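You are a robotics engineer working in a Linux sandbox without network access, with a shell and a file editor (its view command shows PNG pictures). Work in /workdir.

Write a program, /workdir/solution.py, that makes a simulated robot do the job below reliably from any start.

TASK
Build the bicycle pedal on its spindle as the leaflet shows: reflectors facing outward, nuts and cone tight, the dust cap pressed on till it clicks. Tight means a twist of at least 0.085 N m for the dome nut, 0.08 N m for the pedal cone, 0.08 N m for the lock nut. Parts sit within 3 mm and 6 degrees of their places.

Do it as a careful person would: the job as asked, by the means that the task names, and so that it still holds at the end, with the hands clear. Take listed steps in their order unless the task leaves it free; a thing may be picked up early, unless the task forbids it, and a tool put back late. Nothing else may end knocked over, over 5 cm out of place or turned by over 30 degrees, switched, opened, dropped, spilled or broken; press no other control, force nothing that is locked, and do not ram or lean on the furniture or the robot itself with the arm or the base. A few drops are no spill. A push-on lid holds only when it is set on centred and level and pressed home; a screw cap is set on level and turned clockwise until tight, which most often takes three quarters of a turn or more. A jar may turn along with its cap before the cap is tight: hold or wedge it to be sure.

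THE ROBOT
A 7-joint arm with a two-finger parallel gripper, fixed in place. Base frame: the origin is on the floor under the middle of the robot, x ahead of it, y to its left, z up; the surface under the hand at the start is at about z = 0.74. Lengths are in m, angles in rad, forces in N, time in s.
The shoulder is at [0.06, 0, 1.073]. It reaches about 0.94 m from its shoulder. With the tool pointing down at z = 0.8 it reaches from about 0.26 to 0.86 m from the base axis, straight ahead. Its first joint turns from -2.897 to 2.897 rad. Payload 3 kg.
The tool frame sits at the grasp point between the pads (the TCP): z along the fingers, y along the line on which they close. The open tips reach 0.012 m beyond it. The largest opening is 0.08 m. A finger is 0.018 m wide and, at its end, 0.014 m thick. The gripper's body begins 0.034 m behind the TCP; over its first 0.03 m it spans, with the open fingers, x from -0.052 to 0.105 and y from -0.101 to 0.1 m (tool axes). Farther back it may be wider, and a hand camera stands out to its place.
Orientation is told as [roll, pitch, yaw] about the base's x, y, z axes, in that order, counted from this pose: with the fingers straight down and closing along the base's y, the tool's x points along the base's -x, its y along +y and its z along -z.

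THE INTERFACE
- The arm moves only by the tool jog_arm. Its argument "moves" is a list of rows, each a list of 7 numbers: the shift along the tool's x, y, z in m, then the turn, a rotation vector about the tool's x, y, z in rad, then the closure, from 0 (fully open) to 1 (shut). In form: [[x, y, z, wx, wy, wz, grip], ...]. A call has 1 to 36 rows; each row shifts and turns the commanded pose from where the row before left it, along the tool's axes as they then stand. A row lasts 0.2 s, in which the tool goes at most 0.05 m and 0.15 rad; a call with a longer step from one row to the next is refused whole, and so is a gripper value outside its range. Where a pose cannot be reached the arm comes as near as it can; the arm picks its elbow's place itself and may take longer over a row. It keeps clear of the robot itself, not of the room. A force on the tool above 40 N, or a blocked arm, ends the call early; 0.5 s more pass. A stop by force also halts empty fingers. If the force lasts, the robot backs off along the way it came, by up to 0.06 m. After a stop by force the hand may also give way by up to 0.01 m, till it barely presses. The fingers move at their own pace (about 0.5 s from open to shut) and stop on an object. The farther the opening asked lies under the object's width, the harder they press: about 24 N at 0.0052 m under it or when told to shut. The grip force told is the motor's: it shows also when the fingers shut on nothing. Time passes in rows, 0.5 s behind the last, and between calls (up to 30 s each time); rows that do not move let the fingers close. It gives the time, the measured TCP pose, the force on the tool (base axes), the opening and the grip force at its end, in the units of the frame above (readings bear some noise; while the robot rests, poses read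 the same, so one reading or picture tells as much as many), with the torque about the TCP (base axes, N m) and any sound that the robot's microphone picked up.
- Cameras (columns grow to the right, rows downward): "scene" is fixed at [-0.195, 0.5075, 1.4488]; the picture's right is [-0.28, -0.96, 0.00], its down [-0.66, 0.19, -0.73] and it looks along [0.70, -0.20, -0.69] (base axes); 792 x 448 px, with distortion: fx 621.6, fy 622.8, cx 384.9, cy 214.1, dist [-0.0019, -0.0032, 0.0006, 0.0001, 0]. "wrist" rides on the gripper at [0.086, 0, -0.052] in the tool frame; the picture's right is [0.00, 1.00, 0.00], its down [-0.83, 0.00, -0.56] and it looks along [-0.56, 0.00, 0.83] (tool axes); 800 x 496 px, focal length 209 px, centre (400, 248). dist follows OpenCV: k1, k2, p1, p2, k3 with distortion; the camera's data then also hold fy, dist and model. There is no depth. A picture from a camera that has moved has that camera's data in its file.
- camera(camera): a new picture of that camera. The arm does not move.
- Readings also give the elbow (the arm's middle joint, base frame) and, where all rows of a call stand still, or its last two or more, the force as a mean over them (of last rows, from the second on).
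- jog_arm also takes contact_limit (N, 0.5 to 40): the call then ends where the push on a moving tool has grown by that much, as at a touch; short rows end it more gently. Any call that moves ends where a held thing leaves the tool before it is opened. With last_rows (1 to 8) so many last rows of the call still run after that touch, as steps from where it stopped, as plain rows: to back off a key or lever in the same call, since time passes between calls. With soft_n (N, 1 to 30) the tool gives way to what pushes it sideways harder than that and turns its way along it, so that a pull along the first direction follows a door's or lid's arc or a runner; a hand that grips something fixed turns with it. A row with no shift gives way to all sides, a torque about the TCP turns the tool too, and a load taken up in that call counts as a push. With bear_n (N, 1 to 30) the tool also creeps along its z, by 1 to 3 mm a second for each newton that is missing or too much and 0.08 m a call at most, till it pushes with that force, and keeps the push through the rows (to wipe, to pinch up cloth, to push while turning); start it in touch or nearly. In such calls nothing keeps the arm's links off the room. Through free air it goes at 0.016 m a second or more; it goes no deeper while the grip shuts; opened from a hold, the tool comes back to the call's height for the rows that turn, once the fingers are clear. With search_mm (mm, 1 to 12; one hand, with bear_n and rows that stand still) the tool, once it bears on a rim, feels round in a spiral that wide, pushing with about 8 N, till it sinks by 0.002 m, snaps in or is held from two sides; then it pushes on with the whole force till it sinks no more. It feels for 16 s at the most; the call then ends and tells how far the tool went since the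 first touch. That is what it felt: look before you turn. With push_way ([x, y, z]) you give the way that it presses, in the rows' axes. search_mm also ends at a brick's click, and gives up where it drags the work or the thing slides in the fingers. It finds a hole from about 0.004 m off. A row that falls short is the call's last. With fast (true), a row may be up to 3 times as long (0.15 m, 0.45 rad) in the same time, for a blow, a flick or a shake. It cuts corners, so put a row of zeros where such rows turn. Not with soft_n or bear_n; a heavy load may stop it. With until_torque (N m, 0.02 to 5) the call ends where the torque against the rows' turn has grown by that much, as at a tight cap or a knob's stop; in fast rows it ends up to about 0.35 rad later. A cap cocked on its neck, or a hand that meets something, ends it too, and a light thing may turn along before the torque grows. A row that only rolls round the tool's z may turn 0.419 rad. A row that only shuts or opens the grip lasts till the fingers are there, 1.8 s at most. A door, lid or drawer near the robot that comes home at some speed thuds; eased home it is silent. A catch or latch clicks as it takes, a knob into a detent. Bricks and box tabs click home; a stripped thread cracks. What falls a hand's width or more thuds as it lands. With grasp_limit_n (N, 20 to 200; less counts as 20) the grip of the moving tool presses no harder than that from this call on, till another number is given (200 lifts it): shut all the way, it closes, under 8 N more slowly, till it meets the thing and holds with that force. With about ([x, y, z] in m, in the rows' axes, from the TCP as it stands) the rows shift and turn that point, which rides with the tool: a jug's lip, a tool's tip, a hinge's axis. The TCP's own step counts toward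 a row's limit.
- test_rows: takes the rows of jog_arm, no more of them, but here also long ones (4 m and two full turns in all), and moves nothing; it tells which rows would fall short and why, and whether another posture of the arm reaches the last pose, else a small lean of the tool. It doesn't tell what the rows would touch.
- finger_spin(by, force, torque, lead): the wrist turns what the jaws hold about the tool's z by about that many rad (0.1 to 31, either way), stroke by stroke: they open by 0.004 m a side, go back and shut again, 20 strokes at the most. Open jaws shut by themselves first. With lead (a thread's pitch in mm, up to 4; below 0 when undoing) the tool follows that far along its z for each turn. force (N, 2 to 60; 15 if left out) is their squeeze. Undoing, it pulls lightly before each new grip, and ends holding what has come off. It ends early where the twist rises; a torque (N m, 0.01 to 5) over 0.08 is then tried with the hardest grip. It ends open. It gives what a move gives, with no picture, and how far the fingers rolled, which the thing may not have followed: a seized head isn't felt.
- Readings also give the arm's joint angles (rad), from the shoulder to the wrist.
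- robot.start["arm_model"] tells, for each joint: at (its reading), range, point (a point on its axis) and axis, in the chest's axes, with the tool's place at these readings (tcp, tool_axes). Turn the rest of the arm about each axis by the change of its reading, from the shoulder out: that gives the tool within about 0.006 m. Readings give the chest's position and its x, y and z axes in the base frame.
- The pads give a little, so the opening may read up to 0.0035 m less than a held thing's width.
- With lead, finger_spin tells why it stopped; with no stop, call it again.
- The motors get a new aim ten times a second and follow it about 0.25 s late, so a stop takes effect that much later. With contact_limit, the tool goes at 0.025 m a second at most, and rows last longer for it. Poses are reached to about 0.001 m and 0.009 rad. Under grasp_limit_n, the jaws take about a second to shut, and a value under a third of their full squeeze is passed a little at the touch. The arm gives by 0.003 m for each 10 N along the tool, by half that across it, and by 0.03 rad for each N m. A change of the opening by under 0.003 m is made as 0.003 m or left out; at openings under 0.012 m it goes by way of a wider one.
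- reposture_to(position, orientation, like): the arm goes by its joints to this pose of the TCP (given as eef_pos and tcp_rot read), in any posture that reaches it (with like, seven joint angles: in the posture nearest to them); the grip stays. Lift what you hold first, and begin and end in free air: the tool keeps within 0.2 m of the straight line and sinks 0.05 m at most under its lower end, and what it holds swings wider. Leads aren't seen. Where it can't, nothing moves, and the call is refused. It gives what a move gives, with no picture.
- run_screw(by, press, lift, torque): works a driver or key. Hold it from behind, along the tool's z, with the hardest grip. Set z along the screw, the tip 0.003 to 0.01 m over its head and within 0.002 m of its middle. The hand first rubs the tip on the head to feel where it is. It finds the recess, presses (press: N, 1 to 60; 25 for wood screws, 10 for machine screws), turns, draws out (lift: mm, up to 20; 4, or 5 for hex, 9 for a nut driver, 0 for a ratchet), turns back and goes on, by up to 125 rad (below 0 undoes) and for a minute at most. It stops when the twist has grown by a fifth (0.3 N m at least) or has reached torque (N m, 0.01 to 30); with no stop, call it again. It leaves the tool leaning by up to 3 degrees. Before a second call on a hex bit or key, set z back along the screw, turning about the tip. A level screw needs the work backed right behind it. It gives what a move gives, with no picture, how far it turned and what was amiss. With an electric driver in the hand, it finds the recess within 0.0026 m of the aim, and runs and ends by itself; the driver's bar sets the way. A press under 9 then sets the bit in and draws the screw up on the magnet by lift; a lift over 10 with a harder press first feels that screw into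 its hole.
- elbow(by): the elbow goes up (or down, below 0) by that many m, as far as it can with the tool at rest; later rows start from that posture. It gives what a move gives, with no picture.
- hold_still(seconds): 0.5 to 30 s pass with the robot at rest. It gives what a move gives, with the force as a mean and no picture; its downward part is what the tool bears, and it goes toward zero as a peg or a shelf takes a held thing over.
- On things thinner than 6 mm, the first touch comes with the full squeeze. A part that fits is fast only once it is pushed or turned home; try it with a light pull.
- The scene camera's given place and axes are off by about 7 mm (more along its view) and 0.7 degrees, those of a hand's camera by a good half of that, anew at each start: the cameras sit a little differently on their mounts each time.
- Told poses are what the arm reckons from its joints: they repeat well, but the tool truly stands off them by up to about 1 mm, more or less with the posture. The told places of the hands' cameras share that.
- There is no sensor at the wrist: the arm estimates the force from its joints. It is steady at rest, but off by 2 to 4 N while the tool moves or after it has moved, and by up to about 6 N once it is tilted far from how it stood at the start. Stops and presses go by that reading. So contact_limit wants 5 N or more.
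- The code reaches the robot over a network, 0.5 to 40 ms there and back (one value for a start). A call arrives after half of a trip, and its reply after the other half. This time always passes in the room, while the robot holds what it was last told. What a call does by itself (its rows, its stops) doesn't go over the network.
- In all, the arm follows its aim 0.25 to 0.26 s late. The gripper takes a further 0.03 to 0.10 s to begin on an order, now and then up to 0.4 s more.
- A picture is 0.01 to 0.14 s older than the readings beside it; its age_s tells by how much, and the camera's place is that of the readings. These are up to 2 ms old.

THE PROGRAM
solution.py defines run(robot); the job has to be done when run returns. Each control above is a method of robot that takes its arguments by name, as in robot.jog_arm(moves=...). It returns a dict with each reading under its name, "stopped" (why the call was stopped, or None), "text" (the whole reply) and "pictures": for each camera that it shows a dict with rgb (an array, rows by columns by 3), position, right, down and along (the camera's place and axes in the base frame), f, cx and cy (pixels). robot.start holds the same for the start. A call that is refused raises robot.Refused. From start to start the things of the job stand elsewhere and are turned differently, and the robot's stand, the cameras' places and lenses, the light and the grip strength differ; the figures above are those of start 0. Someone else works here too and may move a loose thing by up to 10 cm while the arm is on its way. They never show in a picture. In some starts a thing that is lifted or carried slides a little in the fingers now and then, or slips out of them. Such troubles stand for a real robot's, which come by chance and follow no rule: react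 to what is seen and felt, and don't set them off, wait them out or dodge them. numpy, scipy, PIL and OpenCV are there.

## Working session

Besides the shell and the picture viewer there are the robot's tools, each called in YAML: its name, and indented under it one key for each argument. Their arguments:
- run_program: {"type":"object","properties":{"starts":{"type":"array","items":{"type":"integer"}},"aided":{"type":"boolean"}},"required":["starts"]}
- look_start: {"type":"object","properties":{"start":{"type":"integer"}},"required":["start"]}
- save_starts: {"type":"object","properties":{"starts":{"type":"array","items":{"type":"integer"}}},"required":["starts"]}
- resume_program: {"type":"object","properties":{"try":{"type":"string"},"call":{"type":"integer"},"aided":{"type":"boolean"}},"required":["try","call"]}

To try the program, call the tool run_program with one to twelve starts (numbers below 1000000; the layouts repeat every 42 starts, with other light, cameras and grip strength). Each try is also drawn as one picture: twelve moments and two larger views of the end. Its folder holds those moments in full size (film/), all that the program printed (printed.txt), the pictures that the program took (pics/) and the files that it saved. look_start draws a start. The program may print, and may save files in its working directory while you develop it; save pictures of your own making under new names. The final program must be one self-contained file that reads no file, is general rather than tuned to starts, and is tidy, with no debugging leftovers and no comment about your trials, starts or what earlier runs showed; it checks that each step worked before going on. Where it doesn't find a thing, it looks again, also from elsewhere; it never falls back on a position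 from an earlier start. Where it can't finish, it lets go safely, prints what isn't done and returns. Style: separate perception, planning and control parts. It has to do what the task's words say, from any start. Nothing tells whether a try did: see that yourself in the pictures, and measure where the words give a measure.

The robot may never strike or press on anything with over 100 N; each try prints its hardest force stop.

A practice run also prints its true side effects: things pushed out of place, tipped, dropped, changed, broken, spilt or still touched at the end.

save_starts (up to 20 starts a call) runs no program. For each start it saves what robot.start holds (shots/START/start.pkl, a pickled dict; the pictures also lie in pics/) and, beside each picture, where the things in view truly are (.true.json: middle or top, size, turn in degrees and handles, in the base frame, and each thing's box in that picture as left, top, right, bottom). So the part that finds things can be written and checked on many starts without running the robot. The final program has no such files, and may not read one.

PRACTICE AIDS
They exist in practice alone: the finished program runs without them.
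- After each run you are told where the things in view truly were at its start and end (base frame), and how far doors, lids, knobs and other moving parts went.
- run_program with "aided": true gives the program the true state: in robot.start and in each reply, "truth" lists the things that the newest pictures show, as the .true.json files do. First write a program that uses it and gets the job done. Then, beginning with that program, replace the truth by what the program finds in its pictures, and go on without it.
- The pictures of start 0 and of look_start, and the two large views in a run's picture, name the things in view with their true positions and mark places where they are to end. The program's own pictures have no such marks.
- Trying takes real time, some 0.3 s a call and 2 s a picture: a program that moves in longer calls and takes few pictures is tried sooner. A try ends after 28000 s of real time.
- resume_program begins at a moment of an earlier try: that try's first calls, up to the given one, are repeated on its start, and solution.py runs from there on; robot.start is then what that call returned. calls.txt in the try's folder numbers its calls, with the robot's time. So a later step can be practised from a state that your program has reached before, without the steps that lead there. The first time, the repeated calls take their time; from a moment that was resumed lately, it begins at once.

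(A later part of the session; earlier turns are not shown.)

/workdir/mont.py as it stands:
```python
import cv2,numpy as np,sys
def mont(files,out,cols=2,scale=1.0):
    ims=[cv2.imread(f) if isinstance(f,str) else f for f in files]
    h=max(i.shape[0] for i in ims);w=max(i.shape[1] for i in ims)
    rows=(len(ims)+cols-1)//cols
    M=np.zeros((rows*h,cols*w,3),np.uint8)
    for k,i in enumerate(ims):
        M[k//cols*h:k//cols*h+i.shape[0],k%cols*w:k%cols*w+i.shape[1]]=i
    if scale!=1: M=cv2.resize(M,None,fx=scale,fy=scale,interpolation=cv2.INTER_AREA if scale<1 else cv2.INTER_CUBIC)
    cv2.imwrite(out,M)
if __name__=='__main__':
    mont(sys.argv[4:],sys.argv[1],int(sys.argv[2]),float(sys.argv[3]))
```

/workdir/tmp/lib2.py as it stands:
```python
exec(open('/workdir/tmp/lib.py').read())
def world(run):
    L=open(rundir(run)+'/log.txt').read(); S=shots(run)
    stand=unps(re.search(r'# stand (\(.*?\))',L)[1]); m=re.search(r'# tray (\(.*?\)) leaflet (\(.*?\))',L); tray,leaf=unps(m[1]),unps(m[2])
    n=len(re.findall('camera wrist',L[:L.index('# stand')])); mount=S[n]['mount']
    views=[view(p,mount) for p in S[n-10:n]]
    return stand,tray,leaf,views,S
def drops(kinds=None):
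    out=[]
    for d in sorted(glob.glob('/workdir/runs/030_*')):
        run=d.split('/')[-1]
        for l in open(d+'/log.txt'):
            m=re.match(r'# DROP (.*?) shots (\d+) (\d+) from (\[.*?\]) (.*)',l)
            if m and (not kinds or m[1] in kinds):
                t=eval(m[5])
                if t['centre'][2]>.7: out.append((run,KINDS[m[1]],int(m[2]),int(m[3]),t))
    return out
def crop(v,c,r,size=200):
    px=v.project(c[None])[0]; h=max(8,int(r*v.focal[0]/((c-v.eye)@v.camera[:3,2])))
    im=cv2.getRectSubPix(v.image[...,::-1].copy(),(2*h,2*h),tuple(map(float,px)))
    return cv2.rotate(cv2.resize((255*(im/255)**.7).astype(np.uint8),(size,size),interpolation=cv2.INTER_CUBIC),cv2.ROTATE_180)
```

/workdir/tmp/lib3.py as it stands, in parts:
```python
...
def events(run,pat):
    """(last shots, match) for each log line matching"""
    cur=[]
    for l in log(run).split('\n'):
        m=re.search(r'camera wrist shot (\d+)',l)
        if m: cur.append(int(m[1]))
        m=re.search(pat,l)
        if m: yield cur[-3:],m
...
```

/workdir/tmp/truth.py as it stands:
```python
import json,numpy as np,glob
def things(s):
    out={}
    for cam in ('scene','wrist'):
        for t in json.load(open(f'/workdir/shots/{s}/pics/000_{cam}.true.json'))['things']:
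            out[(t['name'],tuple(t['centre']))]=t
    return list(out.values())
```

```bash
cd /workdir; for s in 27 8 3; do echo == $s; grep -n -A9 "DRAG" runs/045_start$s/log.txt | grep -v camera | cut -c1-200 | sed 's/jog_arm //; s/q[-0-9.]* //' | head -44; done
```

```text
== 27
72:#  DRAG (393.29 539.30 764.86 yaw -45.0 tilt -0.0 0.0) [  31. -116.    0.]
73-47 r151 {'moves': 2} t114 [403.3 544.7 863.9] [0.004, 0.296, -2.134] F[1.0, -1.8, 1.4] M[0.27, -0.05, 0.03] g27.6/0 q0.29
74-48 r152 {'moves': 1} t115 [403.3 544.7 863.9] [0.004, 0.296, -2.134] F[1.2, -1.8, 1.3] M[0.27, -0.04, 0.03] g79.7/0 q0.29
75-49 r154 {'moves': 22} t120 [393.4 539.8 810. ] [0.002, 0.0, 2.356] F[-0.7, -0.1, 1.8] M[0.19, -0.21, -0.29] g79.7/0 q0.04
76-50 r156 {'moves': 11, 'contact_limit': 9} t123 [392.9 540.1 768.2] [0.0, 0.0, 2.356] F[0.1, -0.1, 1.6] M[0.09, -0.11, -0.28] g79.7/0 q0.04
77-51 r158 {'moves': 7, 'contact_limit': 6} t124 [393.1 540.6 765.6] [-0.009, 0.0, 2.356] F[0.3, -0.3, 1.5] M[0.09, -0.22, -0.26] g79.6/0 {'stopped in row 7': "touch"}
78-52 r159 {'moves': 2} t125 [393.2 540.7 765.5] [-0.011, 0.0, 2.356] F[0.3, -0.5, 3.5] M[0.16, -0.31, -0.27] g79.7/1 q0.04
79-53 r164 {'moves': 36, 'contact_limit': 15} t133 [420.2 438.2 763.8] [-0.009, 0.0, 2.356] F[0.9, -0.4, 0.2] M[0.23, 0.03, -0.31] g79.7/0 q0.04
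80-54 r165 {'moves': 6, 'contact_limit': 15} t135 [424.3 424.9 763.9] [-0.009, 0.0, 2.356] F[1.0, -0.2, 0.6] M[0.2, 0.03, -0.16] g79.7/0 q0.04
81-55 r166 {'moves': 4} t136 [424.1 424.5 803.9] [-0.009, 0.0, 2.356] F[0.4, -1.2, -0.2] M[0.09, -0.22, -0.32] g79.7/0 q0.06
--
122:#  DRAG (487.88 385.76 759.99 yaw -90.0 tilt 0.0 0.0) [-39.  22.   0.]
123-75 r205 {'moves': 2} t173 [425.5 530.9 867.8] [0.005, 0.157, -2.173] F[0.8, -1.1, 1.8] M[0.36, -0.08, -0.19] g79.7/0 q0.35
124-76 r205 {'moves': 1} t174 [425.5 530.9 867.8] [0.005, 0.157, -2.173] F[0.9, -1.2, 2.0] M[0.36, -0.07, -0.18] g79.7/0 q0.35
125-77 r208 {'moves': 24} t179 [487.9 386.6 804.4] [-0.005, -0.007, 1.573] F[-0.2, 0.0, 0.2] M[0.11, -0.13, -0.05] g79.7/0 q-0.10
126-78 r209 {'moves': 11, 'contact_limit': 9} t182 [488.7 387.1 764.1] [-0.007, -0.007, 1.573] F[-0.2, -0.8, 0.5] M[0.24, -0.12, -0.23] g79.7/0 q-0.08
127-79 r211 {'moves': 7, 'contact_limit': 6} t184 [488.4 386.9 759.6] [-0.007, -0.007, 1.573] F[0.0, -0.3, 1.4] M[0.16, -0.08, -0.19] g79.6/0 {'stopped in row 6': "touch"}
128-80 r212 {'moves': 2} t185 [488.5 387.  759.5] [-0.009, -0.007, 1.573] F[0.1, -0.5, 3.0] M[0.18, -0.16, -0.18] g79.6/0 q-0.08
129-81 r217 {'moves': 17, 'contact_limit': 15} t189 [449.9 408.5 759.2] [-0.014, -0.007, 1.57] F[0.6, -1.5, 4.7] M[0.12, -0.5, -0.26] g79.7/1 q-0.07
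130-82 r217 {'moves': 4} t190 [448.6 408.5 798. ] [-0.007, -0.007, 1.573] F[-0.1, -1.2, -0.6] M[0.34, -0.3, -0.07] g79.7/0 q-0.07
131-83 r218 test_rows {'moves': 4} every row is in reach
--
161:#  DRAG (373.95 498.16 766.71 yaw -120.0 tilt 0.0 0.0) [-22.  39.   0.]
162-93 r244 {'moves': 2} t212 [493.3 409.5 870.1] [0.005, 0.007, -2.389] F[0.9, 0.6, -0.5] M[0.08, -0.13, -0.15] g79.7/0 q0.30
163-94 r244 {'moves': 1} t213 [493.3 409.5 870.1] [0.005, 0.009, -2.389] F[0.8, 0.5, -0.4] M[0.09, -0.14, -0.15] g79.7/0 q0.30
164-95 r247 {'moves': 25} t218 [374.5 499.7 810.3] [-0.005, -0.006, 1.049] F[0.2, -0.1, -0.6] M[0.26, -0.01, -0.15] g79.7/0 q-0.11
165-96 r247 {'moves': 2} t219 [372.7 498.3 812. ] [0.003, -0.002, 1.04] F[0.6, -0.2, -0.7] M[0.34, 0.03, -0.16] g79.7/0 q-0.11
166-97 r249 {'moves': 11, 'contact_limit': 9} t222 [373.3 498.7 770.9] [0.003, -0.002, 1.04] F[-0.1, 0.2, 0.8] M[0.21, -0.17, -0.24] g79.7/0 q-0.09
167-98 r250 {'moves': 7, 'contact_limit': 6} t224 [373.2 498.8 767. ] [0.001, -0.002, 1.04] F[-0.2, -0.1, 0.6] M[0.23, -0.26, -0.14] g79.7/0 {'stopped in row 5': "touch"}
168-99 r252 {'moves': 2} t224 [373.3 498.9 766.9] [0.0, -0.002, 1.04] F[-0.4, -0.3, 3.0] M[0.17, -0.34, -0.16] g79.7/0 q-0.09
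169-100 r256 {'moves': 16, 'contact_limit': 15} t228 [350.8 537.8 766.8] [-0.002, -0.002, 1.04] F[0.6, -1.3, 3.4] M[0.0, -0.18, -0.35] g79.8/0 q-0.09
170-101 r256 {'moves': 4} t230 [350.4 537.6 805.6] [0.002, -0.002, 1.042] F[0.2, 0.1, -0.4] M[0.27, 0.09, -0.08] g79.7/0 q-0.09
--
192:#  DRAG (681.75 582.03 764.72 yaw 15.0 tilt 24.1 6.5) [  0. -45.   0.]
193-112 r276 {'moves': 2} t247 [388.3 515.5 869.8] [0.0, 0.004, -2.14] F[0.8, -0.2, 0.0] M[0.12, 0.12, -0.16] g79.7/0 q0.41
194-113 r277 {'moves': 1} t248 [388.3 515.5 869.8] [0.0, 0.004, -2.14] F[1.1, -0.1, 0.1] M[0.1, 0.14, -0.17] g79.7/0 q0.41
195-114 r278 {'moves': 14} t251 [664.7 577.3 805.3] [0.003, 0.449, -2.879] F[0.8, -0.4, -0.4] M[0.13, 0.01, -0.24] g79.7/0 q0.00
196-115 r280 {'moves': 11, 'contact_limit': 9} t254 [681.8 581.4 767.5] [0.003, 0.447, -2.881] F[1.3, 0.9, 0.5] M[-0.09, 0.06, -0.35] g79.7/0 q0.02
197-116 r281 {'moves': 7, 'contact_limit': 6} t256 [681.4 581.9 764.5] [-0.004, 0.45, -2.882] F[1.5, 0.5, 0.6] M[0.05, 0.05, -0.24] g79.6/0 {'stopped in row 6': "touch"}
198-117 r282 {'moves': 2} t257 [681.6 582.4 764.3] [-0.007, 0.45, -2.883] F[1.9, 0.2, 2.8] M[0.06, 0.04, -0.27] g79.6/0 q0.02
199-118 r285 {'moves': 16, 'contact_limit': 15} t260 [682.1 536.9 762.4] [-0.002, 0.45, -2.881] F[1.9, 0.2, -1.2] M[0.22, 0.2, -0.31] g79.7/0 q0.00
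200-119 r286 {'moves': 4} t262 [681.2 536.4 802.4] [-0.002, 0.45, -2.881] F[0.4, -0.5, -0.1] M[0.38, -0.09, -0.18] g79.7/0 q0.02
201-120 r286 test_rows {'moves': 14} every row is in reach
== 8
129:#  DRAG (343.24 506.97 764.35 yaw -30.0 tilt -0.0 0.0) [ 22. -39.   0.]
130-84 r210 {'moves': 2} t179 [ 33.4 805.6 867.6] [-0.004, 0.15, -1.534] F[-0.3, 0.8, -0.3] M[0.06, 0.08, -0.01] g27.6/0 q0.14
131-85 r210 {'moves': 1} t180 [ 33.3 805.6 867.6] [-0.004, 0.15, -1.534] F[-0.3, 1.0, -0.2] M[0.05, 0.09, -0.01] g79.7/0 q0.14
132-86 r213 {'moves': 24} t185 [343.6 506.4 809.4] [0.0, 0.002, 2.621] F[-0.3, 0.1, -1.0] M[0.07, 0.1, -0.15] g79.7/0 q-0.29
133-87 r214 {'moves': 11, 'contact_limit': 9} t188 [343.4 506.4 768.7] [0.0, 0.002, 2.621] F[-1.2, 1.4, -1.5] M[-0.11, -0.07, 0.03] g79.7/0 q-0.24
134-88 r216 {'moves': 7, 'contact_limit': 6} t190 [344.  506.6 766. ] [0.0, 0.002, 2.621] F[-2.2, 1.7, 1.2] M[-0.08, -0.14, 0.08] g79.7/0 {'stopped in row 5': "touch"}
135-89 r217 {'moves': 2} t191 [343.9 506.7 765.7] [0.003, 0.002, 2.622] F[-2.1, 1.7, 3.6] M[-0.18, -0.08, 0.06] g79.7/0 q-0.24
136-90 r220 {'moves': 17, 'contact_limit': 15} t194 [366.1 467.3 764. ] [0.0, 0.002, 2.622] F[-1.4, -1.1, -2.2] M[0.19, -0.04, -0.01] g79.7/0 q-0.23
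137-91 r221 {'moves': 4} t196 [365.9 467.3 804. ] [0.0, 0.002, 2.622] F[0.0, 0.6, 1.0] M[-0.06, 0.1, -0.05] g79.7/0 q-0.26
138-92 r221 test_rows {'moves': 5} every row is in reach
--
253:#  DRAG (334.30 384.56 759.95 yaw -120.0 tilt 0.0 0.0) [-39.  22.   0.]
254-180 r337 {'moves': 2} t343 [176.6 372.2 870.2] [-0.002, 0.001, -2.613] F[-0.9, -0.1, -1.3] M[-0.07, 0.01, -0.07] g79.7/0 q-0.13
255-181 r338 {'moves': 1} t344 [176.6 372.2 870.2] [-0.002, 0.001, -2.613] F[-0.9, -0.1, -1.0] M[-0.07, 0.02, -0.1] g79.7/0 q-0.13
256-182 r340 {'moves': 23} t349 [334.  384.4 804. ] [0.003, -0.002, 1.047] F[-1.8, 0.0, -1.1] M[0.06, -0.08, 0.03] g79.7/0 q-0.32
257-183 r342 {'moves': 11, 'contact_limit': 9} t351 [334.5 383.8 763.4] [0.003, -0.003, 1.047] F[-0.9, 0.1, -1.0] M[0.1, -0.03, 0.04] g79.7/0 q-0.23
258-184 r343 {'moves': 7, 'contact_limit': 6} t353 [334.2 383.8 760. ] [0.002, -0.003, 1.047] F[-1.1, 0.2, 1.0] M[0.05, -0.06, -0.01] g79.7/0 {'stopped in row 5': "touch"}
259-185 r344 {'moves': 2} t354 [335.1 384.1 759.7] [-0.001, -0.004, 1.047] F[-1.2, -0.5, 3.6] M[-0.08, -0.16, -0.06] g79.7/0 q-0.23
260-186 r348 {'moves': 17, 'contact_limit': 15} t358 [295.2 406.4 758. ] [0.002, -0.004, 1.047] F[-0.4, -1.4, -0.5] M[0.28, 0.01, 0.02] g79.7/0 q-0.21
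261-187 r348 {'moves': 4} t359 [295.3 406.  798.1] [0.002, -0.003, 1.049] F[-0.2, 0.7, -3.0] M[0.07, 0.1, -0.09] g79.7/0 q-0.29
262-188 r349 test_rows {'moves': 3} every row is in reach
--
293:#  DRAG (503.78 301.65 766.69 yaw -75.0 tilt -0.0 0.0) [-45.   0.   0.]
294-198 r375 {'moves': 2} t382 [334.5 384.  869.2] [0.0, 0.003, -2.187] F[-1.4, 1.0, 0.0] M[-0.08, -0.06, 0.04] g79.7/0 q-0.14
295-199 r375 {'moves': 1} t383 [334.5 383.9 869.2] [0.0, 0.003, -2.187] F[-1.4, 0.9, -0.1] M[-0.09, -0.03, 0.03] g79.7/0 q-0.14
296-200 r377 {'moves': 21} t388 [503.7 301.6 811.6] [0.0, -0.002, 1.834] F[-1.2, 0.2, -0.8] M[-0.04, -0.01, 0.19] g79.7/0 q-0.41
297-201 r378 elbow {'by': 0.2} t389 [503.7 301.9 812. ] [0.0, 0.0, 1.834] F[-0.8, 0.8, -0.3] M[-0.14, 0.03, 0.04] g79.7/0 {'out of reach, approached as far as the arm can': 'row 1'}
298-#   elbow 61 -> 27 [0.2 0.7 0.5]
299-202 r380 {'moves': 11, 'contact_limit': 9} t391 [503.6 301.1 770.2] [0.0, -0.002, 1.834] F[-0.4, 0.8, -0.8] M[-0.11, 0.03, -0.03] g79.7/0 q-0.15
300-203 r381 {'moves': 7, 'contact_limit': 6} t393 [503.9 301.6 766.5] [0.0, -0.002, 1.834] F[-0.3, -0.6, 0.6] M[0.04, 0.04, -0.03] g79.7/0 {'stopped in row 6': "touch"}
301-204 r382 {'moves': 2} t394 [503.9 301.6 766.2] [0.005, -0.002, 1.834] F[0.3, -0.5, 4.7] M[-0.04, 0.28, -0.05] g79.7/0 q-0.14
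302-205 r385 {'moves': 16, 'contact_limit': 15} t398 [458.3 301.1 765. ] [0.0, -0.002, 1.835] F[0.0, 1.6, 0.2] M[0.01, 0.08, -0.01] g79.7/0 q-0.13
--
326:#  DRAG (344.55 256.26 761.97 yaw -135.0 tilt 0.0 0.0) [45.  0.  0.]
327-217 r408 {'moves': 2} t420 [413.9 289.9 869.5] [0.0, 0.0, -2.458] F[1.2, -0.5, -1.2] M[0.11, 0.24, 0.01] g79.7/0 q-0.05
328-218 r409 {'moves': 1} t421 [413.9 289.9 869.5] [0.0, 0.0, -2.458] F[1.2, -0.8, -1.0] M[0.15, 0.25, 0.04] g79.7/0 q-0.05
329-219 r411 {'moves': 26} t426 [344.1 255.6 806.7] [0.0, -0.002, 0.787] F[-0.7, 0.5, 0.2] M[-0.01, 0.05, 0.11] g79.7/0 q-0.11
330-220 r412 {'moves': 11, 'contact_limit': 9} t429 [344.4 256.1 765.5] [0.0, -0.002, 0.787] F[0.0, 0.0, 0.0] M[0.12, 0.12, 0.18] g79.7/0 q-0.04
331-221 r414 {'moves': 7, 'contact_limit': 6} t431 [343.9 256.5 761.6] [0.004, 0.0, 0.789] F[-2.0, 0.2, -0.1] M[0.11, -0.09, 0.08] g79.7/0 {'stopped in row 6': "touch"}
332-222 r415 {'moves': 2} t432 [343.6 256.4 761.7] [0.005, 0.0, 0.789] F[-2.4, -1.1, 2.3] M[0.29, 0.02, 0.08] g79.9/0 q-0.02
333-223 r416 {'moves': 16, 'contact_limit': 15} t433 [345.4 255.7 761.3] [0.01, 0.002, 0.793] F[-2.3, -0.5, 2.2] M[0.19, 0.01, 0.08] g79.9/1 {'stopped in row 2': "touch"}
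334-224 r417 {'moves': 4} t434 [344.7 255.8 800. ] [0.0, -0.005, 0.783] F[0.4, 1.0, -1.3] M[0.05, 0.11, -0.02] g79.7/0 q-0.09
335-225 r417 test_rows {'moves': 3} every row is in reach
== 3
189:#  DRAG (425.78 483.01 798.40 yaw -75.0 tilt -0.0 0.0) [120.   0.   0.]
190-141 r281 {'moves': 2} t272 [229.9 389.9 870.2] [0.001, 0.004, -2.719] F[0.5, 2.0, -1.5] M[-0.2, -0.02, -0.07] g27.6/0 q-0.21
191-142 r282 {'moves': 1} t273 [229.9 389.9 870.2] [0.001, 0.004, -2.719] F[0.5, 2.0, -1.6] M[-0.21, -0.02, -0.07] g80.0/0 q-0.21
192-143 r284 {'moves': 19} t277 [425.3 482.4 843.4] [-0.002, 0.005, 1.834] F[0.2, 0.9, -0.5] M[0.08, -0.08, 0.05] g80.0/0 q-0.41
193-144 r285 {'moves': 11, 'contact_limit': 9} t280 [425.6 483.  802.3] [-0.002, 0.005, 1.834] F[-0.1, -0.3, 0.5] M[-0.01, -0.12, 0.07] g80.0/0 q-0.36
194-145 r286 {'moves': 7, 'contact_limit': 6} t282 [425.4 482.5 793.2] [-0.002, 0.005, 1.834] F[1.0, 0.1, 0.7] M[-0.07, -0.08, -0.06] g80.0/0 q-0.35
195-146 r287 {'moves': 2} t283 [425.5 482.6 792.7] [-0.002, 0.005, 1.834] F[0.5, -0.2, 0.7] M[-0.08, -0.09, -0.06] g80.0/0 q-0.35
196-147 r291 {'moves': 36, 'contact_limit': 15} t290 [533.1 482.8 792.7] [-0.002, 0.007, 1.834] F[-0.4, -0.4, -0.2] M[-0.11, -0.2, 0.13] g80.0/0 q-0.36
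197-148 r292 {'moves': 5, 'contact_limit': 15} t292 [545.4 483.3 792.7] [-0.002, 0.006, 1.835] F[0.2, -1.0, -1.0] M[0.01, -0.09, 0.08] g80.0/0 q-0.36
198-149 r293 {'moves': 4} t293 [545.1 483.  832.7] [-0.002, 0.006, 1.835] F[0.6, 1.4, -2.2] M[-0.18, -0.07, 0.04] g80.0/0 q-0.38
--
333:#  DRAG (516.73 499.25 759.98 yaw -165.0 tilt 0.0 0.0) [ 32. -32.   0.]
334-244 r413 {'moves': 2} t441 [229.8 389.7 870.1] [0.004, -0.001, -2.723] F[0.1, 0.1, -1.1] M[-0.04, -0.03, -0.11] g80.0/0 q0.34
335-245 r413 {'moves': 1} t442 [229.8 389.7 870.1] [0.004, -0.001, -2.723] F[0.1, 0.1, -1.0] M[-0.04, -0.02, -0.11] g80.0/0 q0.34
336-246 r416 {'moves': 30} t448 [516.6 499.  804.3] [-0.001, 0.002, 0.258] F[-0.4, 1.0, 1.6] M[-0.1, -0.15, 0.08] g80.0/0 q-0.16
337-247 r418 {'moves': 11, 'contact_limit': 9} t451 [516.5 498.6 763.3] [-0.003, 0.002, 0.258] F[-0.7, -0.1, 1.2] M[0.15, -0.28, -0.06] g80.0/0 q-0.15
338-248 r419 {'moves': 7, 'contact_limit': 6} t453 [516.6 499.4 760.3] [0.005, 0.0, 0.261] F[0.9, 1.0, 0.5] M[0.02, -0.16, -0.02] g80.0/0 {'stopped in row 6': "touch"}
339-249 r421 {'moves': 2} t454 [516.7 498.9 760.3] [0.004, 0.002, 0.263] F[-0.7, -0.1, 3.2] M[0.17, -0.18, -0.01] g80.0/0 q-0.14
340-250 r426 {'moves': 17, 'contact_limit': 15} t458 [548.  467.1 760.1] [0.007, 0.002, 0.263] F[-2.4, 2.2, 4.2] M[0.16, -0.08, 0.13] g80.0/0 q-0.14
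341-251 r427 {'moves': 4} t459 [548.  467.  799.2] [-0.002, 0.002, 0.262] F[0.8, 0.0, -1.1] M[0.09, 0.02, -0.16] g80.0/0 q-0.15
342-252 r427 test_rows {'moves': 3} every row is in reach
--
370:#  DRAG (223.81 426.56 766.70 yaw -150.0 tilt 0.0 0.0) [-22.  39.   0.]
371-263 r450 {'moves': 2} t481 [536.8 511.  869.7] [0.0, -0.004, -2.32] F[0.4, 0.3, -0.6] M[-0.11, -0.08, 0.04] g80.0/0 q0.39
372-264 r450 {'moves': 1} t482 [536.8 511.  869.7] [0.0, -0.004, -2.32] F[0.3, 0.0, -0.9] M[-0.08, -0.09, 0.02] g80.0/0 q0.39
373-265 r453 {'moves': 29} t488 [223.  425.7 811.7] [0.0, 0.0, 0.527] F[0.9, -0.2, 1.0] M[0.0, -0.07, -0.11] g80.0/0 q0.01
374-266 r454 {'moves': 11, 'contact_limit': 9} t491 [223.  426.4 770.7] [0.0, 0.0, 0.527] F[-2.2, -0.1, 0.7] M[0.06, -0.36, -0.1] g80.0/0 q0.01
375-267 r455 {'moves': 7, 'contact_limit': 6} t492 [222.9 426.3 767.5] [-0.003, 0.0, 0.525] F[0.0, -2.5, -0.5] M[0.35, -0.05, -0.08] g80.0/0 {'stopped in row 5': "touch"}
376-268 r456 {'moves': 2} t493 [223.  426.4 767.4] [-0.003, 0.0, 0.525] F[0.0, -1.5, 2.7] M[0.14, -0.1, -0.1] g80.0/0 q0.00
377-269 r459 {'moves': 16, 'contact_limit': 15} t497 [201.5 465.2 767.2] [-0.005, 0.0, 0.525] F[0.6, -2.4, 3.1] M[0.13, -0.26, -0.16] g80.0/0 q0.00
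378-270 r460 {'moves': 4} t498 [200.8 465.  805.7] [0.0, 0.0, 0.527] F[0.5, 0.8, -2.2] M[-0.16, -0.03, -0.12] g80.0/0 q0.01
379-271 r460 test_rows {'moves': 4} every row is in reach
--
401:#  DRAG (310.67 633.20 761.99 yaw -75.0 tilt -0.0 0.0) [43. 12.  0.]
402-281 r482 {'moves': 2} t520 [221.9 426.3 869.4] [-0.002, -0.004, -1.938] F[0.2, -0.7, -0.9] M[0.04, -0.16, -0.01] g80.0/0 q0.32
403-282 r482 {'moves': 1} t520 [221.9 426.3 869.4] [-0.002, -0.004, -1.938] F[0.0, -0.7, -0.9] M[0.05, -0.17, -0.01] g80.0/0 q0.32
404-283 r484 {'moves': 22} t525 [310.2 632.  806.2] [0.0, 0.0, 1.834] F[1.0, 0.1, 1.0] M[-0.14, 0.06, 0.02] g80.0/0 q-0.08
405-284 r485 {'moves': 11, 'contact_limit': 9} t528 [310.3 632.7 765.2] [0.002, 0.0, 1.834] F[-0.6, -0.4, 2.3] M[0.15, -0.12, 0.1] g80.0/0 q-0.07
406-285 r487 {'moves': 7, 'contact_limit': 6} t530 [310.5 632.5 762.2] [0.009, -0.002, 1.834] F[0.9, -1.3, 1.6] M[0.04, 0.15, 0.11] g80.0/0 {'stopped in row 7': "touch"}
407-286 r488 {'moves': 2} t531 [310.4 632.7 762.1] [0.009, -0.003, 1.834] F[0.7, -0.8, 3.5] M[0.0, 0.21, 0.07] g80.0/0 q-0.06
408-287 r492 {'moves': 16, 'contact_limit': 15} t535 [354.  644.7 761.9] [0.012, -0.003, 1.834] F[-0.8, -0.4, 3.3] M[-0.06, 0.14, 0.01] g80.0/0 q-0.06
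409-288 r494 {'moves': 4} t536 [354.1 644.5 800.5] [0.005, -0.002, 1.834] F[-0.5, -1.8, -1.1] M[0.1, -0.08, -0.15] g80.0/0 q-0.06
410-289 r494 test_rows {'moves': 4} every row is in reach
```

```bash
cd /workdir; cat tmp/lib3.py; for s in 8 3; do echo == $s; grep -n "^#\|camera" runs/045_start$s/log.txt | grep -v "camera.*xx" | sed -n '/PLACE/,/BEFORE lock/p' | cut -c1-130 | sed 's/camera wrist //' | tr '\n' ' ' | sed 's/[0-9]*:[0-9]* shot/s/g' | fold -w 4000; echo; done
```

```text
exec(open('/workdir/tmp/lib2.py').read())
def log(run): return open(rundir(run)+'/log.txt').read()
def shop_of(run):
    stand,tray,leaf,views,S=world(run); L=log(run)
    shop=Workshop(None); shop.stand,shop.tray,shop.leaflet=stand,tray,leaf
    shop.evidence=Evidence(views); shop.table=table_top(shop.evidence,stand[:3,3])
    shop.parts=[Part(k,tray@p,p,stowed=True) for k,p in TRAY_PLACES]+[Part(KINDS[m[1]],unps(m[2])) for m in re.finditer(r'# found (.*?) (\(.*?\))',L)][:8]
    shop.background=Evidence(views,shop.obstacles()[3:])
    return shop,S
def events(run,pat):
    """(last shots, match) for each log line matching"""
    cur=[]
    for l in log(run).split('\n'):
        m=re.search(r'camera wrist shot (\d+)',l)
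        if m: cur.append(int(m[1]))
        m=re.search(pat,l)
        if m: yield cur[-3:],m
def arr(t): return np.array(list(map(float,t.split())))
def topmap(things,centre,r=200,sc=1.5,extra=()):
    im=np.full((int(2*r*sc),)*2+(3,),255,np.uint8)
    def px(p): return ((np.c_[-(p[:,1]-centre[1]),-(p[:,0]-centre[0])]+r)*sc).astype(np.int32)
    for lst,col in ((things,(90,90,90)),(extra,(0,0,255))):
        for sh,P in lst:
            for c in sh.corners: cv2.polylines(im,[cv2.convexHull(px(carry(P,c)))],True,col,1)
    cv2.rectangle(im,(0,0),im.shape[:2],(0,0,0),1); return im
== 8
46:# PLACE 38.0 (-46.00 0.00 49.80 yaw -180.0 tilt 22.3 0.0) 49:#   elbow -85 -> -61 [0.3 0.1 0.4] s 13 58:#   elbow -68 -> -39 [-0.2  0.1 -0.3] s 14 s 15 63:#  neighbour tread moved 0.1 0.73 64:#  neighbour lock nut moved 0.3 0.61 65:#   lead ball race 0 0 [321. 468. 750.] tilt 0 0.17 0.73 True 66:#   flat 0.63 free 0.84 67:#   lead ball race 0 0.12 [321. 468. 751.] tilt 2 0.24 0.84 True 68:#  SIGHTING ball race [317. 472. 740.] (320.57 468.04 748.25 yaw 3.2 tilt 2.3 -0.6) 0.96 s 16 73:#   elbow 116 -> 66 [ 0.5 -0.4  0.1] s 17 78:#   elbow -88 -> -48 [-0.7 -0.   1.7] s 18 84:#   elbow -73 -> -37 [-0.5  0.2  0.2] s 19 89:#   elbow -67 -> -15 [-0.3  0.1  0. ] s 20 91:#   lead ball race 0 0.12 [ 10. 707. 740.] tilt 105 0.23 0.81 False 92:#   lead ball race 0 0.12 [-67. 780. 757.] tilt 122 0.23 0.55 False 93:#   lead ball race 0 0.12 [-37. 755. 757.] tilt 65 0.19 0.52 False 94:#   lead ball race 0 0.12 [-113.  822.  742.] tilt 59 0.19 0.60 False 95:#   lead ball race 0 0.12 [-151.  883.  751.] tilt 40 0.17 0.42 False 96:#  SIGHTING ball race [-45. 846. 740.] (8.61 708.49 739.16 yaw 163.7 tilt 39.3 -39.0) 0.63 100:#   elbow 64 -> 54 [ 0.1  0.4 -0.3] s 21 s 22 s 23 108:#   lead ball race 0 0.12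 [-120.  789.  750.] tilt 61 0.15 0.63 False 109:#  SIGHTING ball race [ 10. 707. 740.] (475.24 365.04 759.99 yaw -53.2 tilt 0.0 -0.0) 0.59 s 24 s 25 s 26 119:#  tray (411.39 444.40 739.99 yaw -51.6 tilt 0.0 -0.0) ball race False 0.00 120:#  tray (411.39 444.40 739.99 yaw -51.6 tilt 0.0 -0.0) reflector False 0.00 121:#  tray (411.39 444.40 739.99 yaw -51.6 tilt 0.0 -0.0) reflector False 0.00 122:#  tray (411.39 444.40 739.99 yaw -51.6 tilt 0.0 -0.0) end plate False 0.00 123:#   lead ball race 0 0.12 [-70. 733. 744.] tilt 45 0.18 0.53 False 124:#   lead ball race 0 0.12 [-14. 718. 743.] tilt 51 0.15 0.62 False 125:#  SIGHTING ball race [ 33. 825. 740.] (-12.94 719.39 741.63 yaw 37.6 tilt -31.5 -31.3) 0.35 126:#  accept ball race (320.57 468.04 748.25 yaw 3.2 tilt 2.3 -0.6) 0.96 127:# BEFORE ball race (-46.92 0.24 8.25 yaw -131.9 tilt -2.0 -1.2) 129:#  DRAG (343.24 506.97 764.35 yaw -30.0 tilt -0.0 0.0) [ 22. -39.   0.] s 27 s 28 s 29 147:#  tray (415.75 440.19 739.98 yaw -53.2 tilt 0.0 -0.0) ball race False 0.72 148:#  tray (415.75 440.19 739.98 yaw -53.2 tilt 0.0 -0.0) reflector False 0.64 149:#  tray (415.75 440.19 739.98 yaw -53.2 tilt 0.0 -0.0) reflector False 0.72 150:#  tray (415.75 440.19 739.98 yaw -53.2 tilt 0.0 -0.0) end plate False 0.84 151:#  neighbour lock nut moved 0.4 0.78 152:#   lead ball race 0 0.12 [453. 546. 746.] tilt 69 0.38 0.00 True 153:#   lead ball race 0 0.12 [461. 506. 773.] tilt 52 0.20 0.69 True 154:#   lead ball race 0 0.12 [332. 450. 749.] tilt 15 0.15 0.64 True 155:#  SIGHTING ball race [343. 429. 740.] (459.74 504.89 771.38 yaw 35.8 tilt 36.4 27.1) 0.77 159:#   elbow 93 -> 50 [0.  0.4 0.4] s 30 s 31 s 32 167:#   lead ball race 0 0 [394. 488. 752.] tilt 0 0.13 0.24 True 168:#   lead ball race 0 0.12 [546. 380. 742.] tilt 50 0.30 0.00 True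 169:#   lead ball race 0 0.12 [381. 488. 751.] tilt 72 0.30 0.41 True 170:#   lead ball race 0 0.12 [527. 365. 741.] tilt 51 0.27 0.00 True 171:#   lead ball race 0 0.12 [362. 464. 750.] tilt 52 0.22 0.42 True 172:#   lead ball race 0 0.12 [441. 533. 757.] tilt 85 0.15 0.65 True 173:#  SIGHTING ball race [461. 506. 740.] (442.11 530.90 756.42 yaw 35.4 tilt -33.9 45.9) 0.68 s 33 s 34 s 35 s 36 188:#   elbow -60 -> -17 [-0.3 -0.3  0.3] s 37 190:#   lead ball race 0 0.12 [-147.  886.  751.] tilt 43 0.13 0.44 False 191:#  SIGHTING ball race [-66. 945. 740.] (-146.03 885.15 749.21 yaw 31.7 tilt -27.7 27.5) 0.16 s 38 s 39 s 40 202:#  SIGHTING ball race [165. 981. 740.] (471.72 367.79 759.98 yaw -53.2 tilt 0.0 -0.0) 0.00 s 41 s 42 s 43 213:#  SIGHTING ball race [-156.  894.  740.] (471.72 367.79 759.98 yaw -53.2 tilt 0.0 -0.0) 0.00 s 44 s 45 223:#   elbow 64 -> 42 [ 0.2 -0.1  0.3] s 46 228:#   elbow 67 -> 44 [0.2 0.5 0.5] s 47 s 48 s 49 239:#   elbow 70 -> 44 [-0.1  0.3  0.3] s 50 s 
51 s 52 s 53 250:#  accept ball race (442.11 530.90 756.42 yaw 35.4 tilt -33.9 45.9) 0.68 251:# BEFORE lock nut (-159.06 38.11 -0.05 yaw -112.8 tilt 0.0 0.0) 
== 3
50:# PLACE 38.0 (-46.00 0.00 49.80 yaw -150.0 tilt 19.3 11.2) s 13 s 14 s 15 63:#  neighbour tread moved 0.2 0.68 64:#  neighbour tread moved 0.2 0.72 65:#   lead ball race 0 0 [522. 352. 768.] tilt 0 0.12 0.24 True 66:#   lead ball race 0 0.12 [519. 344. 770.] tilt 39 0.36 0.68 True 67:#   lead ball race 0 0.12 [392. 469. 765.] tilt 63 0.23 0.43 False 68:#  SIGHTING ball race [389. 470. 740.] (517.42 343.04 768.51 yaw -24.4 tilt 26.9 24.2) 0.92 s 16 s 17 s 18 78:#   lead ball race 0 0.12 [411. 384. 751.] tilt 60 0.30 0.58 True 79:#   lead ball race 0 0.12 [450. 410. 767.] tilt 59 0.29 0.71 True 80:#   lead ball race 0 0.12 [467. 421. 772.]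 tilt 57 0.26 0.62 True 81:#   lead ball race 0 0.12 [473. 297. 760.] tilt 91 0.24 0.32 True 82:#   lead ball race 0 0.12 [444. 307. 761.] tilt 46 0.21 0.32 True 83:#  SIGHTING ball race [519. 344. 740.] (451.73 408.77 765.66 yaw 39.7 tilt -32.5 37.0) 0.89 s 19 s 20 93:#   elbow -63 -> -29 [0.6 0.3 0.1] s 21 95:#  neighbour tread moved 0.3 0.65 96:#   lead ball race 0 0 [416. 356. 768.] tilt 0 0.11 0.26 True 97:#   lead ball race 0 0.12 [549. 269. 750.] tilt 45 0.31 0.77 True 98:#   lead ball race 0 0.12 [570. 292. 752.] tilt 45 0.31 0.73 True 99:#   lead ball race 0 0.12 [413. 361. 777.] tilt 80 0.27 0.27 True 100:#   lead ball race 0 0.12 [559. 278. 750.] tilt 45 0.26 0.77 True 101:#   lead ball race 0 0.12 [401. 338. 750.] tilt 47 0.26 0.00 True 102:#  SIGHTING ball race [450. 410. 740.] (547.94 270.75 747.74 yaw 15.3 tilt 27.0 -30.5) 0.96 s 22 s 23 s 24 112:#   lead ball race 0 0.12 [509. 359. 785.] tilt 50 0.26 0.47 False 113:#  SIGHTING ball race [549. 269. 740.] (507.62 265.61 760.00 yaw -48.4 tilt 0.0 -0.0) 0.38 s 25 s 26 s 27 125:#   elbow -80 -> -32 [-0.1 -0.2  0.5] s 28 s 29 130:#   lead ball race 0 0.12 [-30. 768. 746.] tilt 54 0.22 0.64 False 131:#   lead ball race 0 0.12 [-20. 758. 746.] tilt 54 0.20 0.61 False 132:#   lead ball race 0 0.12 [ 74. 744. 748.] tilt 27 0.13 0.50 False 133:#  SIGHTING ball race [ 69. 765. 740.] (-28.23 768.97 744.94 yaw 44.5 tilt -32.5 -32.8) 0.44 s 30 s 31 s 32 143:#  SIGHTING ball race [-81. 894. 740.] (505.46 266.92 760.00 yaw -48.4 tilt 0.0 -0.0) 0.00 s 33 s 34 s 35 155:#  SIGHTING ball race [234. 981. 740.] (505.46 266.92 760.00 yaw -48.4 tilt 0.0 -0.0) 0.00 s 36 s 37 s 38 s 39 s 40 s 41 s 42 s 43 s 44 s 45 187:# BEFORE ball race (-42.71 1.61 39.19 yaw -102.6 tilt -19.3 -11.1) 189:#  DRAG (425.78 483.01 798.40 yaw -75.0 tilt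 -0.0 0.0) [120.   0.   0.] 202:#   elbow 89 -> 28 [0.1 0.  0.1] s 46 s 47 s 48 210:#  neighbour tread moved 0.1 0.70 211:#  neighbour dome nut moved 0.1 0.79 212:#  neighbour lock nut moved 0.4 0.80 213:#   lead ball race 0 0 [394. 363. 752.] tilt 0 0.11 0.32 True 214:#   lead ball race 0 0.12 [390. 345. 747.] tilt 45 0.42 0.00 True 215:#   lead ball race 0 0.12 [436. 355. 783.] tilt 44 0.26 0.62 False 216:#   lead ball race 0 0.12 [387. 463. 769.] tilt 59 0.22 0.47 False 217:#  SIGHTING ball race [509. 470. 740.] (436.87 356.26 781.32 yaw -49.0 tilt -29.9 -26.4) 0.46 s 49 s 50 s 51 229:#   elbow -71 -> -18 [ 0.5 -0.3  0.1] s 52 s 53 234:#   lead ball race 0 0.12 [-64. 805. 750.] tilt 54 0.25 0.63 False 235:#   lead ball race 0 0.12 [-26. 762. 745.] tilt 53 0.22 0.64 False 236:#   lead ball race 0 0.12 [ -3. 740. 745.] tilt 53 0.19 0.59 False 237:#   lead ball race 0 0.12 [ 73. 748. 752.] tilt 37 0.14 0.53 False 238:#  SIGHTING ball race [ 63. 771. 740.] (-62.16 806.89 748.85 yaw 26.0 tilt -32.6 -33.0) 0.46 s 54 s 55 s 56 248:#   lead ball race 0 0.12 [-78. 884. 753.] tilt 52 0.25 0.44 False 249:#   lead ball race 0 0.12 [-96. 836. 748.] tilt 65 0.17 0.54 False 250:#   lead ball race 0 0.12 [-107.  846.  748.] tilt 65 0.12 0.55 False 251:#  SIGHTING ball race [ -6. 966. 740.] (-94.89 837.60 746.80 yaw 56.4 tilt -36.6 -36.6) 0.29 s 57 s 58 s 59 262:#  neighbour tread moved 0.2 0.67 263:#  neighbour tread moved 0.4 0.69 264:#   lead ball race 0 0 [518. 355. 768.] tilt 0 0.15 0.27 True 265:#   lead ball race 0 0.12 [491. 383. 
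774.] tilt 35 0.36 0.70 True 266:#   lead ball race 0 0.12 [524. 347. 765.] tilt 38 0.35 0.71 False 267:#   lead ball race 0 0.12 [389. 462. 769.] tilt 33 0.20 0.44 False 268:#  SIGHTING ball race [384. 462. 740.] (489.75 382.29 772.45 yaw 24.0 tilt 25.2 21.2) 0.94 s 60 s 61 s 62 278:#   lead ball race 0 0 [416. 360. 768.] tilt 0 0.14 0.29 True 279:#   lead ball race 0 0.12 [422. 366. 772.] tilt 52 0.28 0.38 False 280:#   lead ball race 0 0.12 [442. 418. 742.] tilt 74 0.25 0.00 True 281:#   lead ball race 0 0.12 [385. 461. 763.] tilt 50 0.23 0.56 False 282:#   lead ball race 0 0.12 [411. 380. 746.] tilt 14 0.19 0.00 True 283:#   lead ball race 0 0.12 [452. 336. 779.] tilt 63 0.16 0.35 True 284:#  SIGHTING ball race [491. 383. 740.] (416.42 359.81 766.00 yaw -0.0 tilt -0.0 -0.0) 0.43 s 63 s 64 s 65 s 66 s 67 s 68 s 69 s 70 309:#   lead ball race 0 0.12 [470. 299. 765.] tilt 69 0.30 0.00 True 310:#   lead ball race 0 0.12 [511. 359. 778.] tilt 43 0.23 0.44 True 311:#   lead ball race 0 0.12 [438. 322. 761.] tilt 61 0.22 0.00 True 312:#   lead ball race 0 0.12 [409. 154. 768.] tilt 36 0.11 0.24 False 313:#  SIGHTING ball race [522. 243. 740.] (509.79 357.97 776.61 yaw -28.5 tilt 28.9 26.4) 0.55 s 71 s 72 323:#   elbow -62 -> -39 [0.1 0.  0.1] s 73 s 74 s 75 331:# BEFORE lock nut (-73.44 -132.37 -0.02 yaw -140.0 tilt -0.0 0.0) 
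```

```bash
cd /workdir; cat tmp/lib.py tmp/lib2.py | cut -c1-220
```

```text
import sys,pickle,glob
sys.path.insert(0,'/workdir'); sys.path.insert(0,'/workdir/tmp')
NOTES=[]
def note(*a): NOTES.append(' '.join(map(str,a)))
def tag(t): pass
for f in sorted(glob.glob('/workdir/src/*.py')): exec(open(f).read())
from mont import mont
from truth import things
D=np.radians
def start(s): return pickle.load(open(f'/workdir/shots/{s}/start.pkl','rb'))
def tool_of(r): return make_pose(Rotation.from_euler("xyz", r["tcp_rot"]).as_matrix() @ POINTING_DOWN[:3, :3], 1000*np.array(r['eef_pos']))
def ps(T): return '(%.2f %.2f %.2f yaw %.1f tilt %.1f %.1f)'%(*T[:3,3],np.degrees(yaw_of(T)),np.degrees(T[0,2]),np.degrees(T[1,2]))
MOUNT8=CAMERA_MOUNT@shift(.71,-.55,4.26)@turn(0,-.00113,-.0017)
def rundir(run): return sorted(glob.glob('/workdir/runs/'+run+'*'),key=len)[0]
class Shot(dict):
    def __missing__(s,k):
        if k!='rgb': raise KeyError(k)
        return cv2.imread(s['file'])[...,::-1].copy()
def shots(run):
    d=rundir(run); S=[Shot(p) for p in pickle.load(open(d+'/shots.pkl','rb'))]
    F=sorted(glob.glob(d+'/pics/*_wrist.png'),key=lambda f:int(f.split('/')[-1].split('_')[0]))
    for p,f in zip(S,F[len(F)-len(S):]): p['file']=f
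    return S
def view(p,mount=None): return View(p,p.get('mount',MOUNT8) if mount is None else mount,1000*p['read']['finger_gap'])
def overlay(v,items,sc=3,pad=25,box=None,label='',rot=True,occl=()):
    im=cv2.resize((255*(v.image[...,::-1]/255)**.75).astype(np.uint8),None,fx=sc,fy=sc,interpolation=cv2.INTER_CUBIC); allp=[]
    for sh,P in items:
        _,px,_=v.model_edges(sh,P,occl); allp.append(px)
        for q in (px+.5)*sc: cv2.circle(im,(int(q[0]),int(q[1])),1,(0,0,255),-1)
    allp=np.concatenate(allp)
    if box is None:
        if len(allp)==0: return np.zeros((20,20,3),np.uint8)
        box=np.r_[allp.min(0)-pad,allp.max(0)+pad].clip(0).astype(int)
    x0,y0,x1,y1=np.array(box)*sc; im=im[y0:y1,x0:x1]
    im=cv2.rotate(im,cv2.ROTATE_180) if rot else im.copy(); cv2.putText(im,label,(4,16),0,.55,(0,255,255),2); return im
import re
KINDS={k.name:k for k in (*LOOSE_KINDS,RACE_KIND,PLATE_KIND,REFLECTOR_KIND)}
def unps(t):
    x,y,z,yaw,a,b=map(float,re.findall(r'-?\d+\.\d+',t)[:6]); a,b=D(a),D(b); n=np.array([a,b,np.sqrt(max(0,1-a*a-b*b))])
    X=np.array([np.cos(D(yaw)),np.sin(D(yaw)),0]); X[2]=-(X@n)/max(n[2],1e-3); X/=norm(X)
    return make_pose(np.c_[X,np.cross(n,X),n],(x,y,z))
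def picks(run):
    """(kind, pose on table, index of gripped shot, index of flight shot, confirm shots)"""
    out=[]; cur=None; conf=[]
    for l in open(rundir(run)+'/log.txt'):
        m=re.search(r'camera wrist shot (\d+)',l)
        if m: shot=int(m[1])
        m=re.match(r'#  confirm (.*?) (\(.*\))',l)
        if m: kind,pose=KINDS[m[1]],unps(m[2]); conf=conf[-1:]+[shot]
        if 'at rest' in l: cur=[kind,pose,shot,None,conf]; out.append(cur)
        if 'in flight' in l and cur and cur[3] is None: cur[3]=shot
    return out
def sheet(ims,c):
    h,w=max(i.shape[0] for i in ims),max(i.shape[1] for i in ims)
    ims=[cv2.copyMakeBorder(i,0,h-i.shape[0],0,w-i.shape[1],0) for i in ims]; ims+=[np.zeros_like(ims[0])]*(-len(ims)%c)
    cv2.imwrite('/workdir/tmp/m1.png',np.vstack([np.hstack(ims[i:i+c]) for i in range(0,len(ims),c)]))
exec(open('/workdir/tmp/lib.py').read())
def world(run):
    L=open(rundir(run)+'/log.txt').read(); S=shots(run)
    stand=unps(re.search(r'# stand (\(.*?\))',L)[1]); m=re.search(r'# tray (\(.*?\)) leaflet (\(.*?\))',L); tray,leaf=unps(m[1]),unps(m[2])
    n=len(re.findall('camera wrist',L[:L.index('# stand')])); mount=S[n]['mount']
    views=[view(p,mount) for p in S[n-10:n]]
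    return stand,tray,leaf,views,S
def drops(kinds=None):
    out=[]
    for d in sorted(glob.glob('/workdir/runs/030_*')):
        run=d.split('/')[-1]
        for l in open(d+'/log.txt'):
            m=re.match(r'# DROP (.*?) shots (\d+) (\d+) from (\[.*?\]) (.*)',l)
            if m and (not kinds or m[1] in kinds):
                t=eval(m[5])
                if t['centre'][2]>.7: out.append((run,KINDS[m[1]],int(m[2]),int(m[3]),t))
    return out
def crop(v,c,r,size=200):
    px=v.project(c[None])[0]; h=max(8,int(r*v.focal[0]/((c-v.eye)@v.camera[:3,2])))
    im=cv2.getRectSubPix(v.image[...,::-1].copy(),(2*h,2*h),tuple(map(float,px)))
    return cv2.rotate(cv2.resize((255*(im/255)**.7).astype(np.uint8),(size,size),interpolation=cv2.INTER_CUBIC),cv2.ROTATE_180)
```

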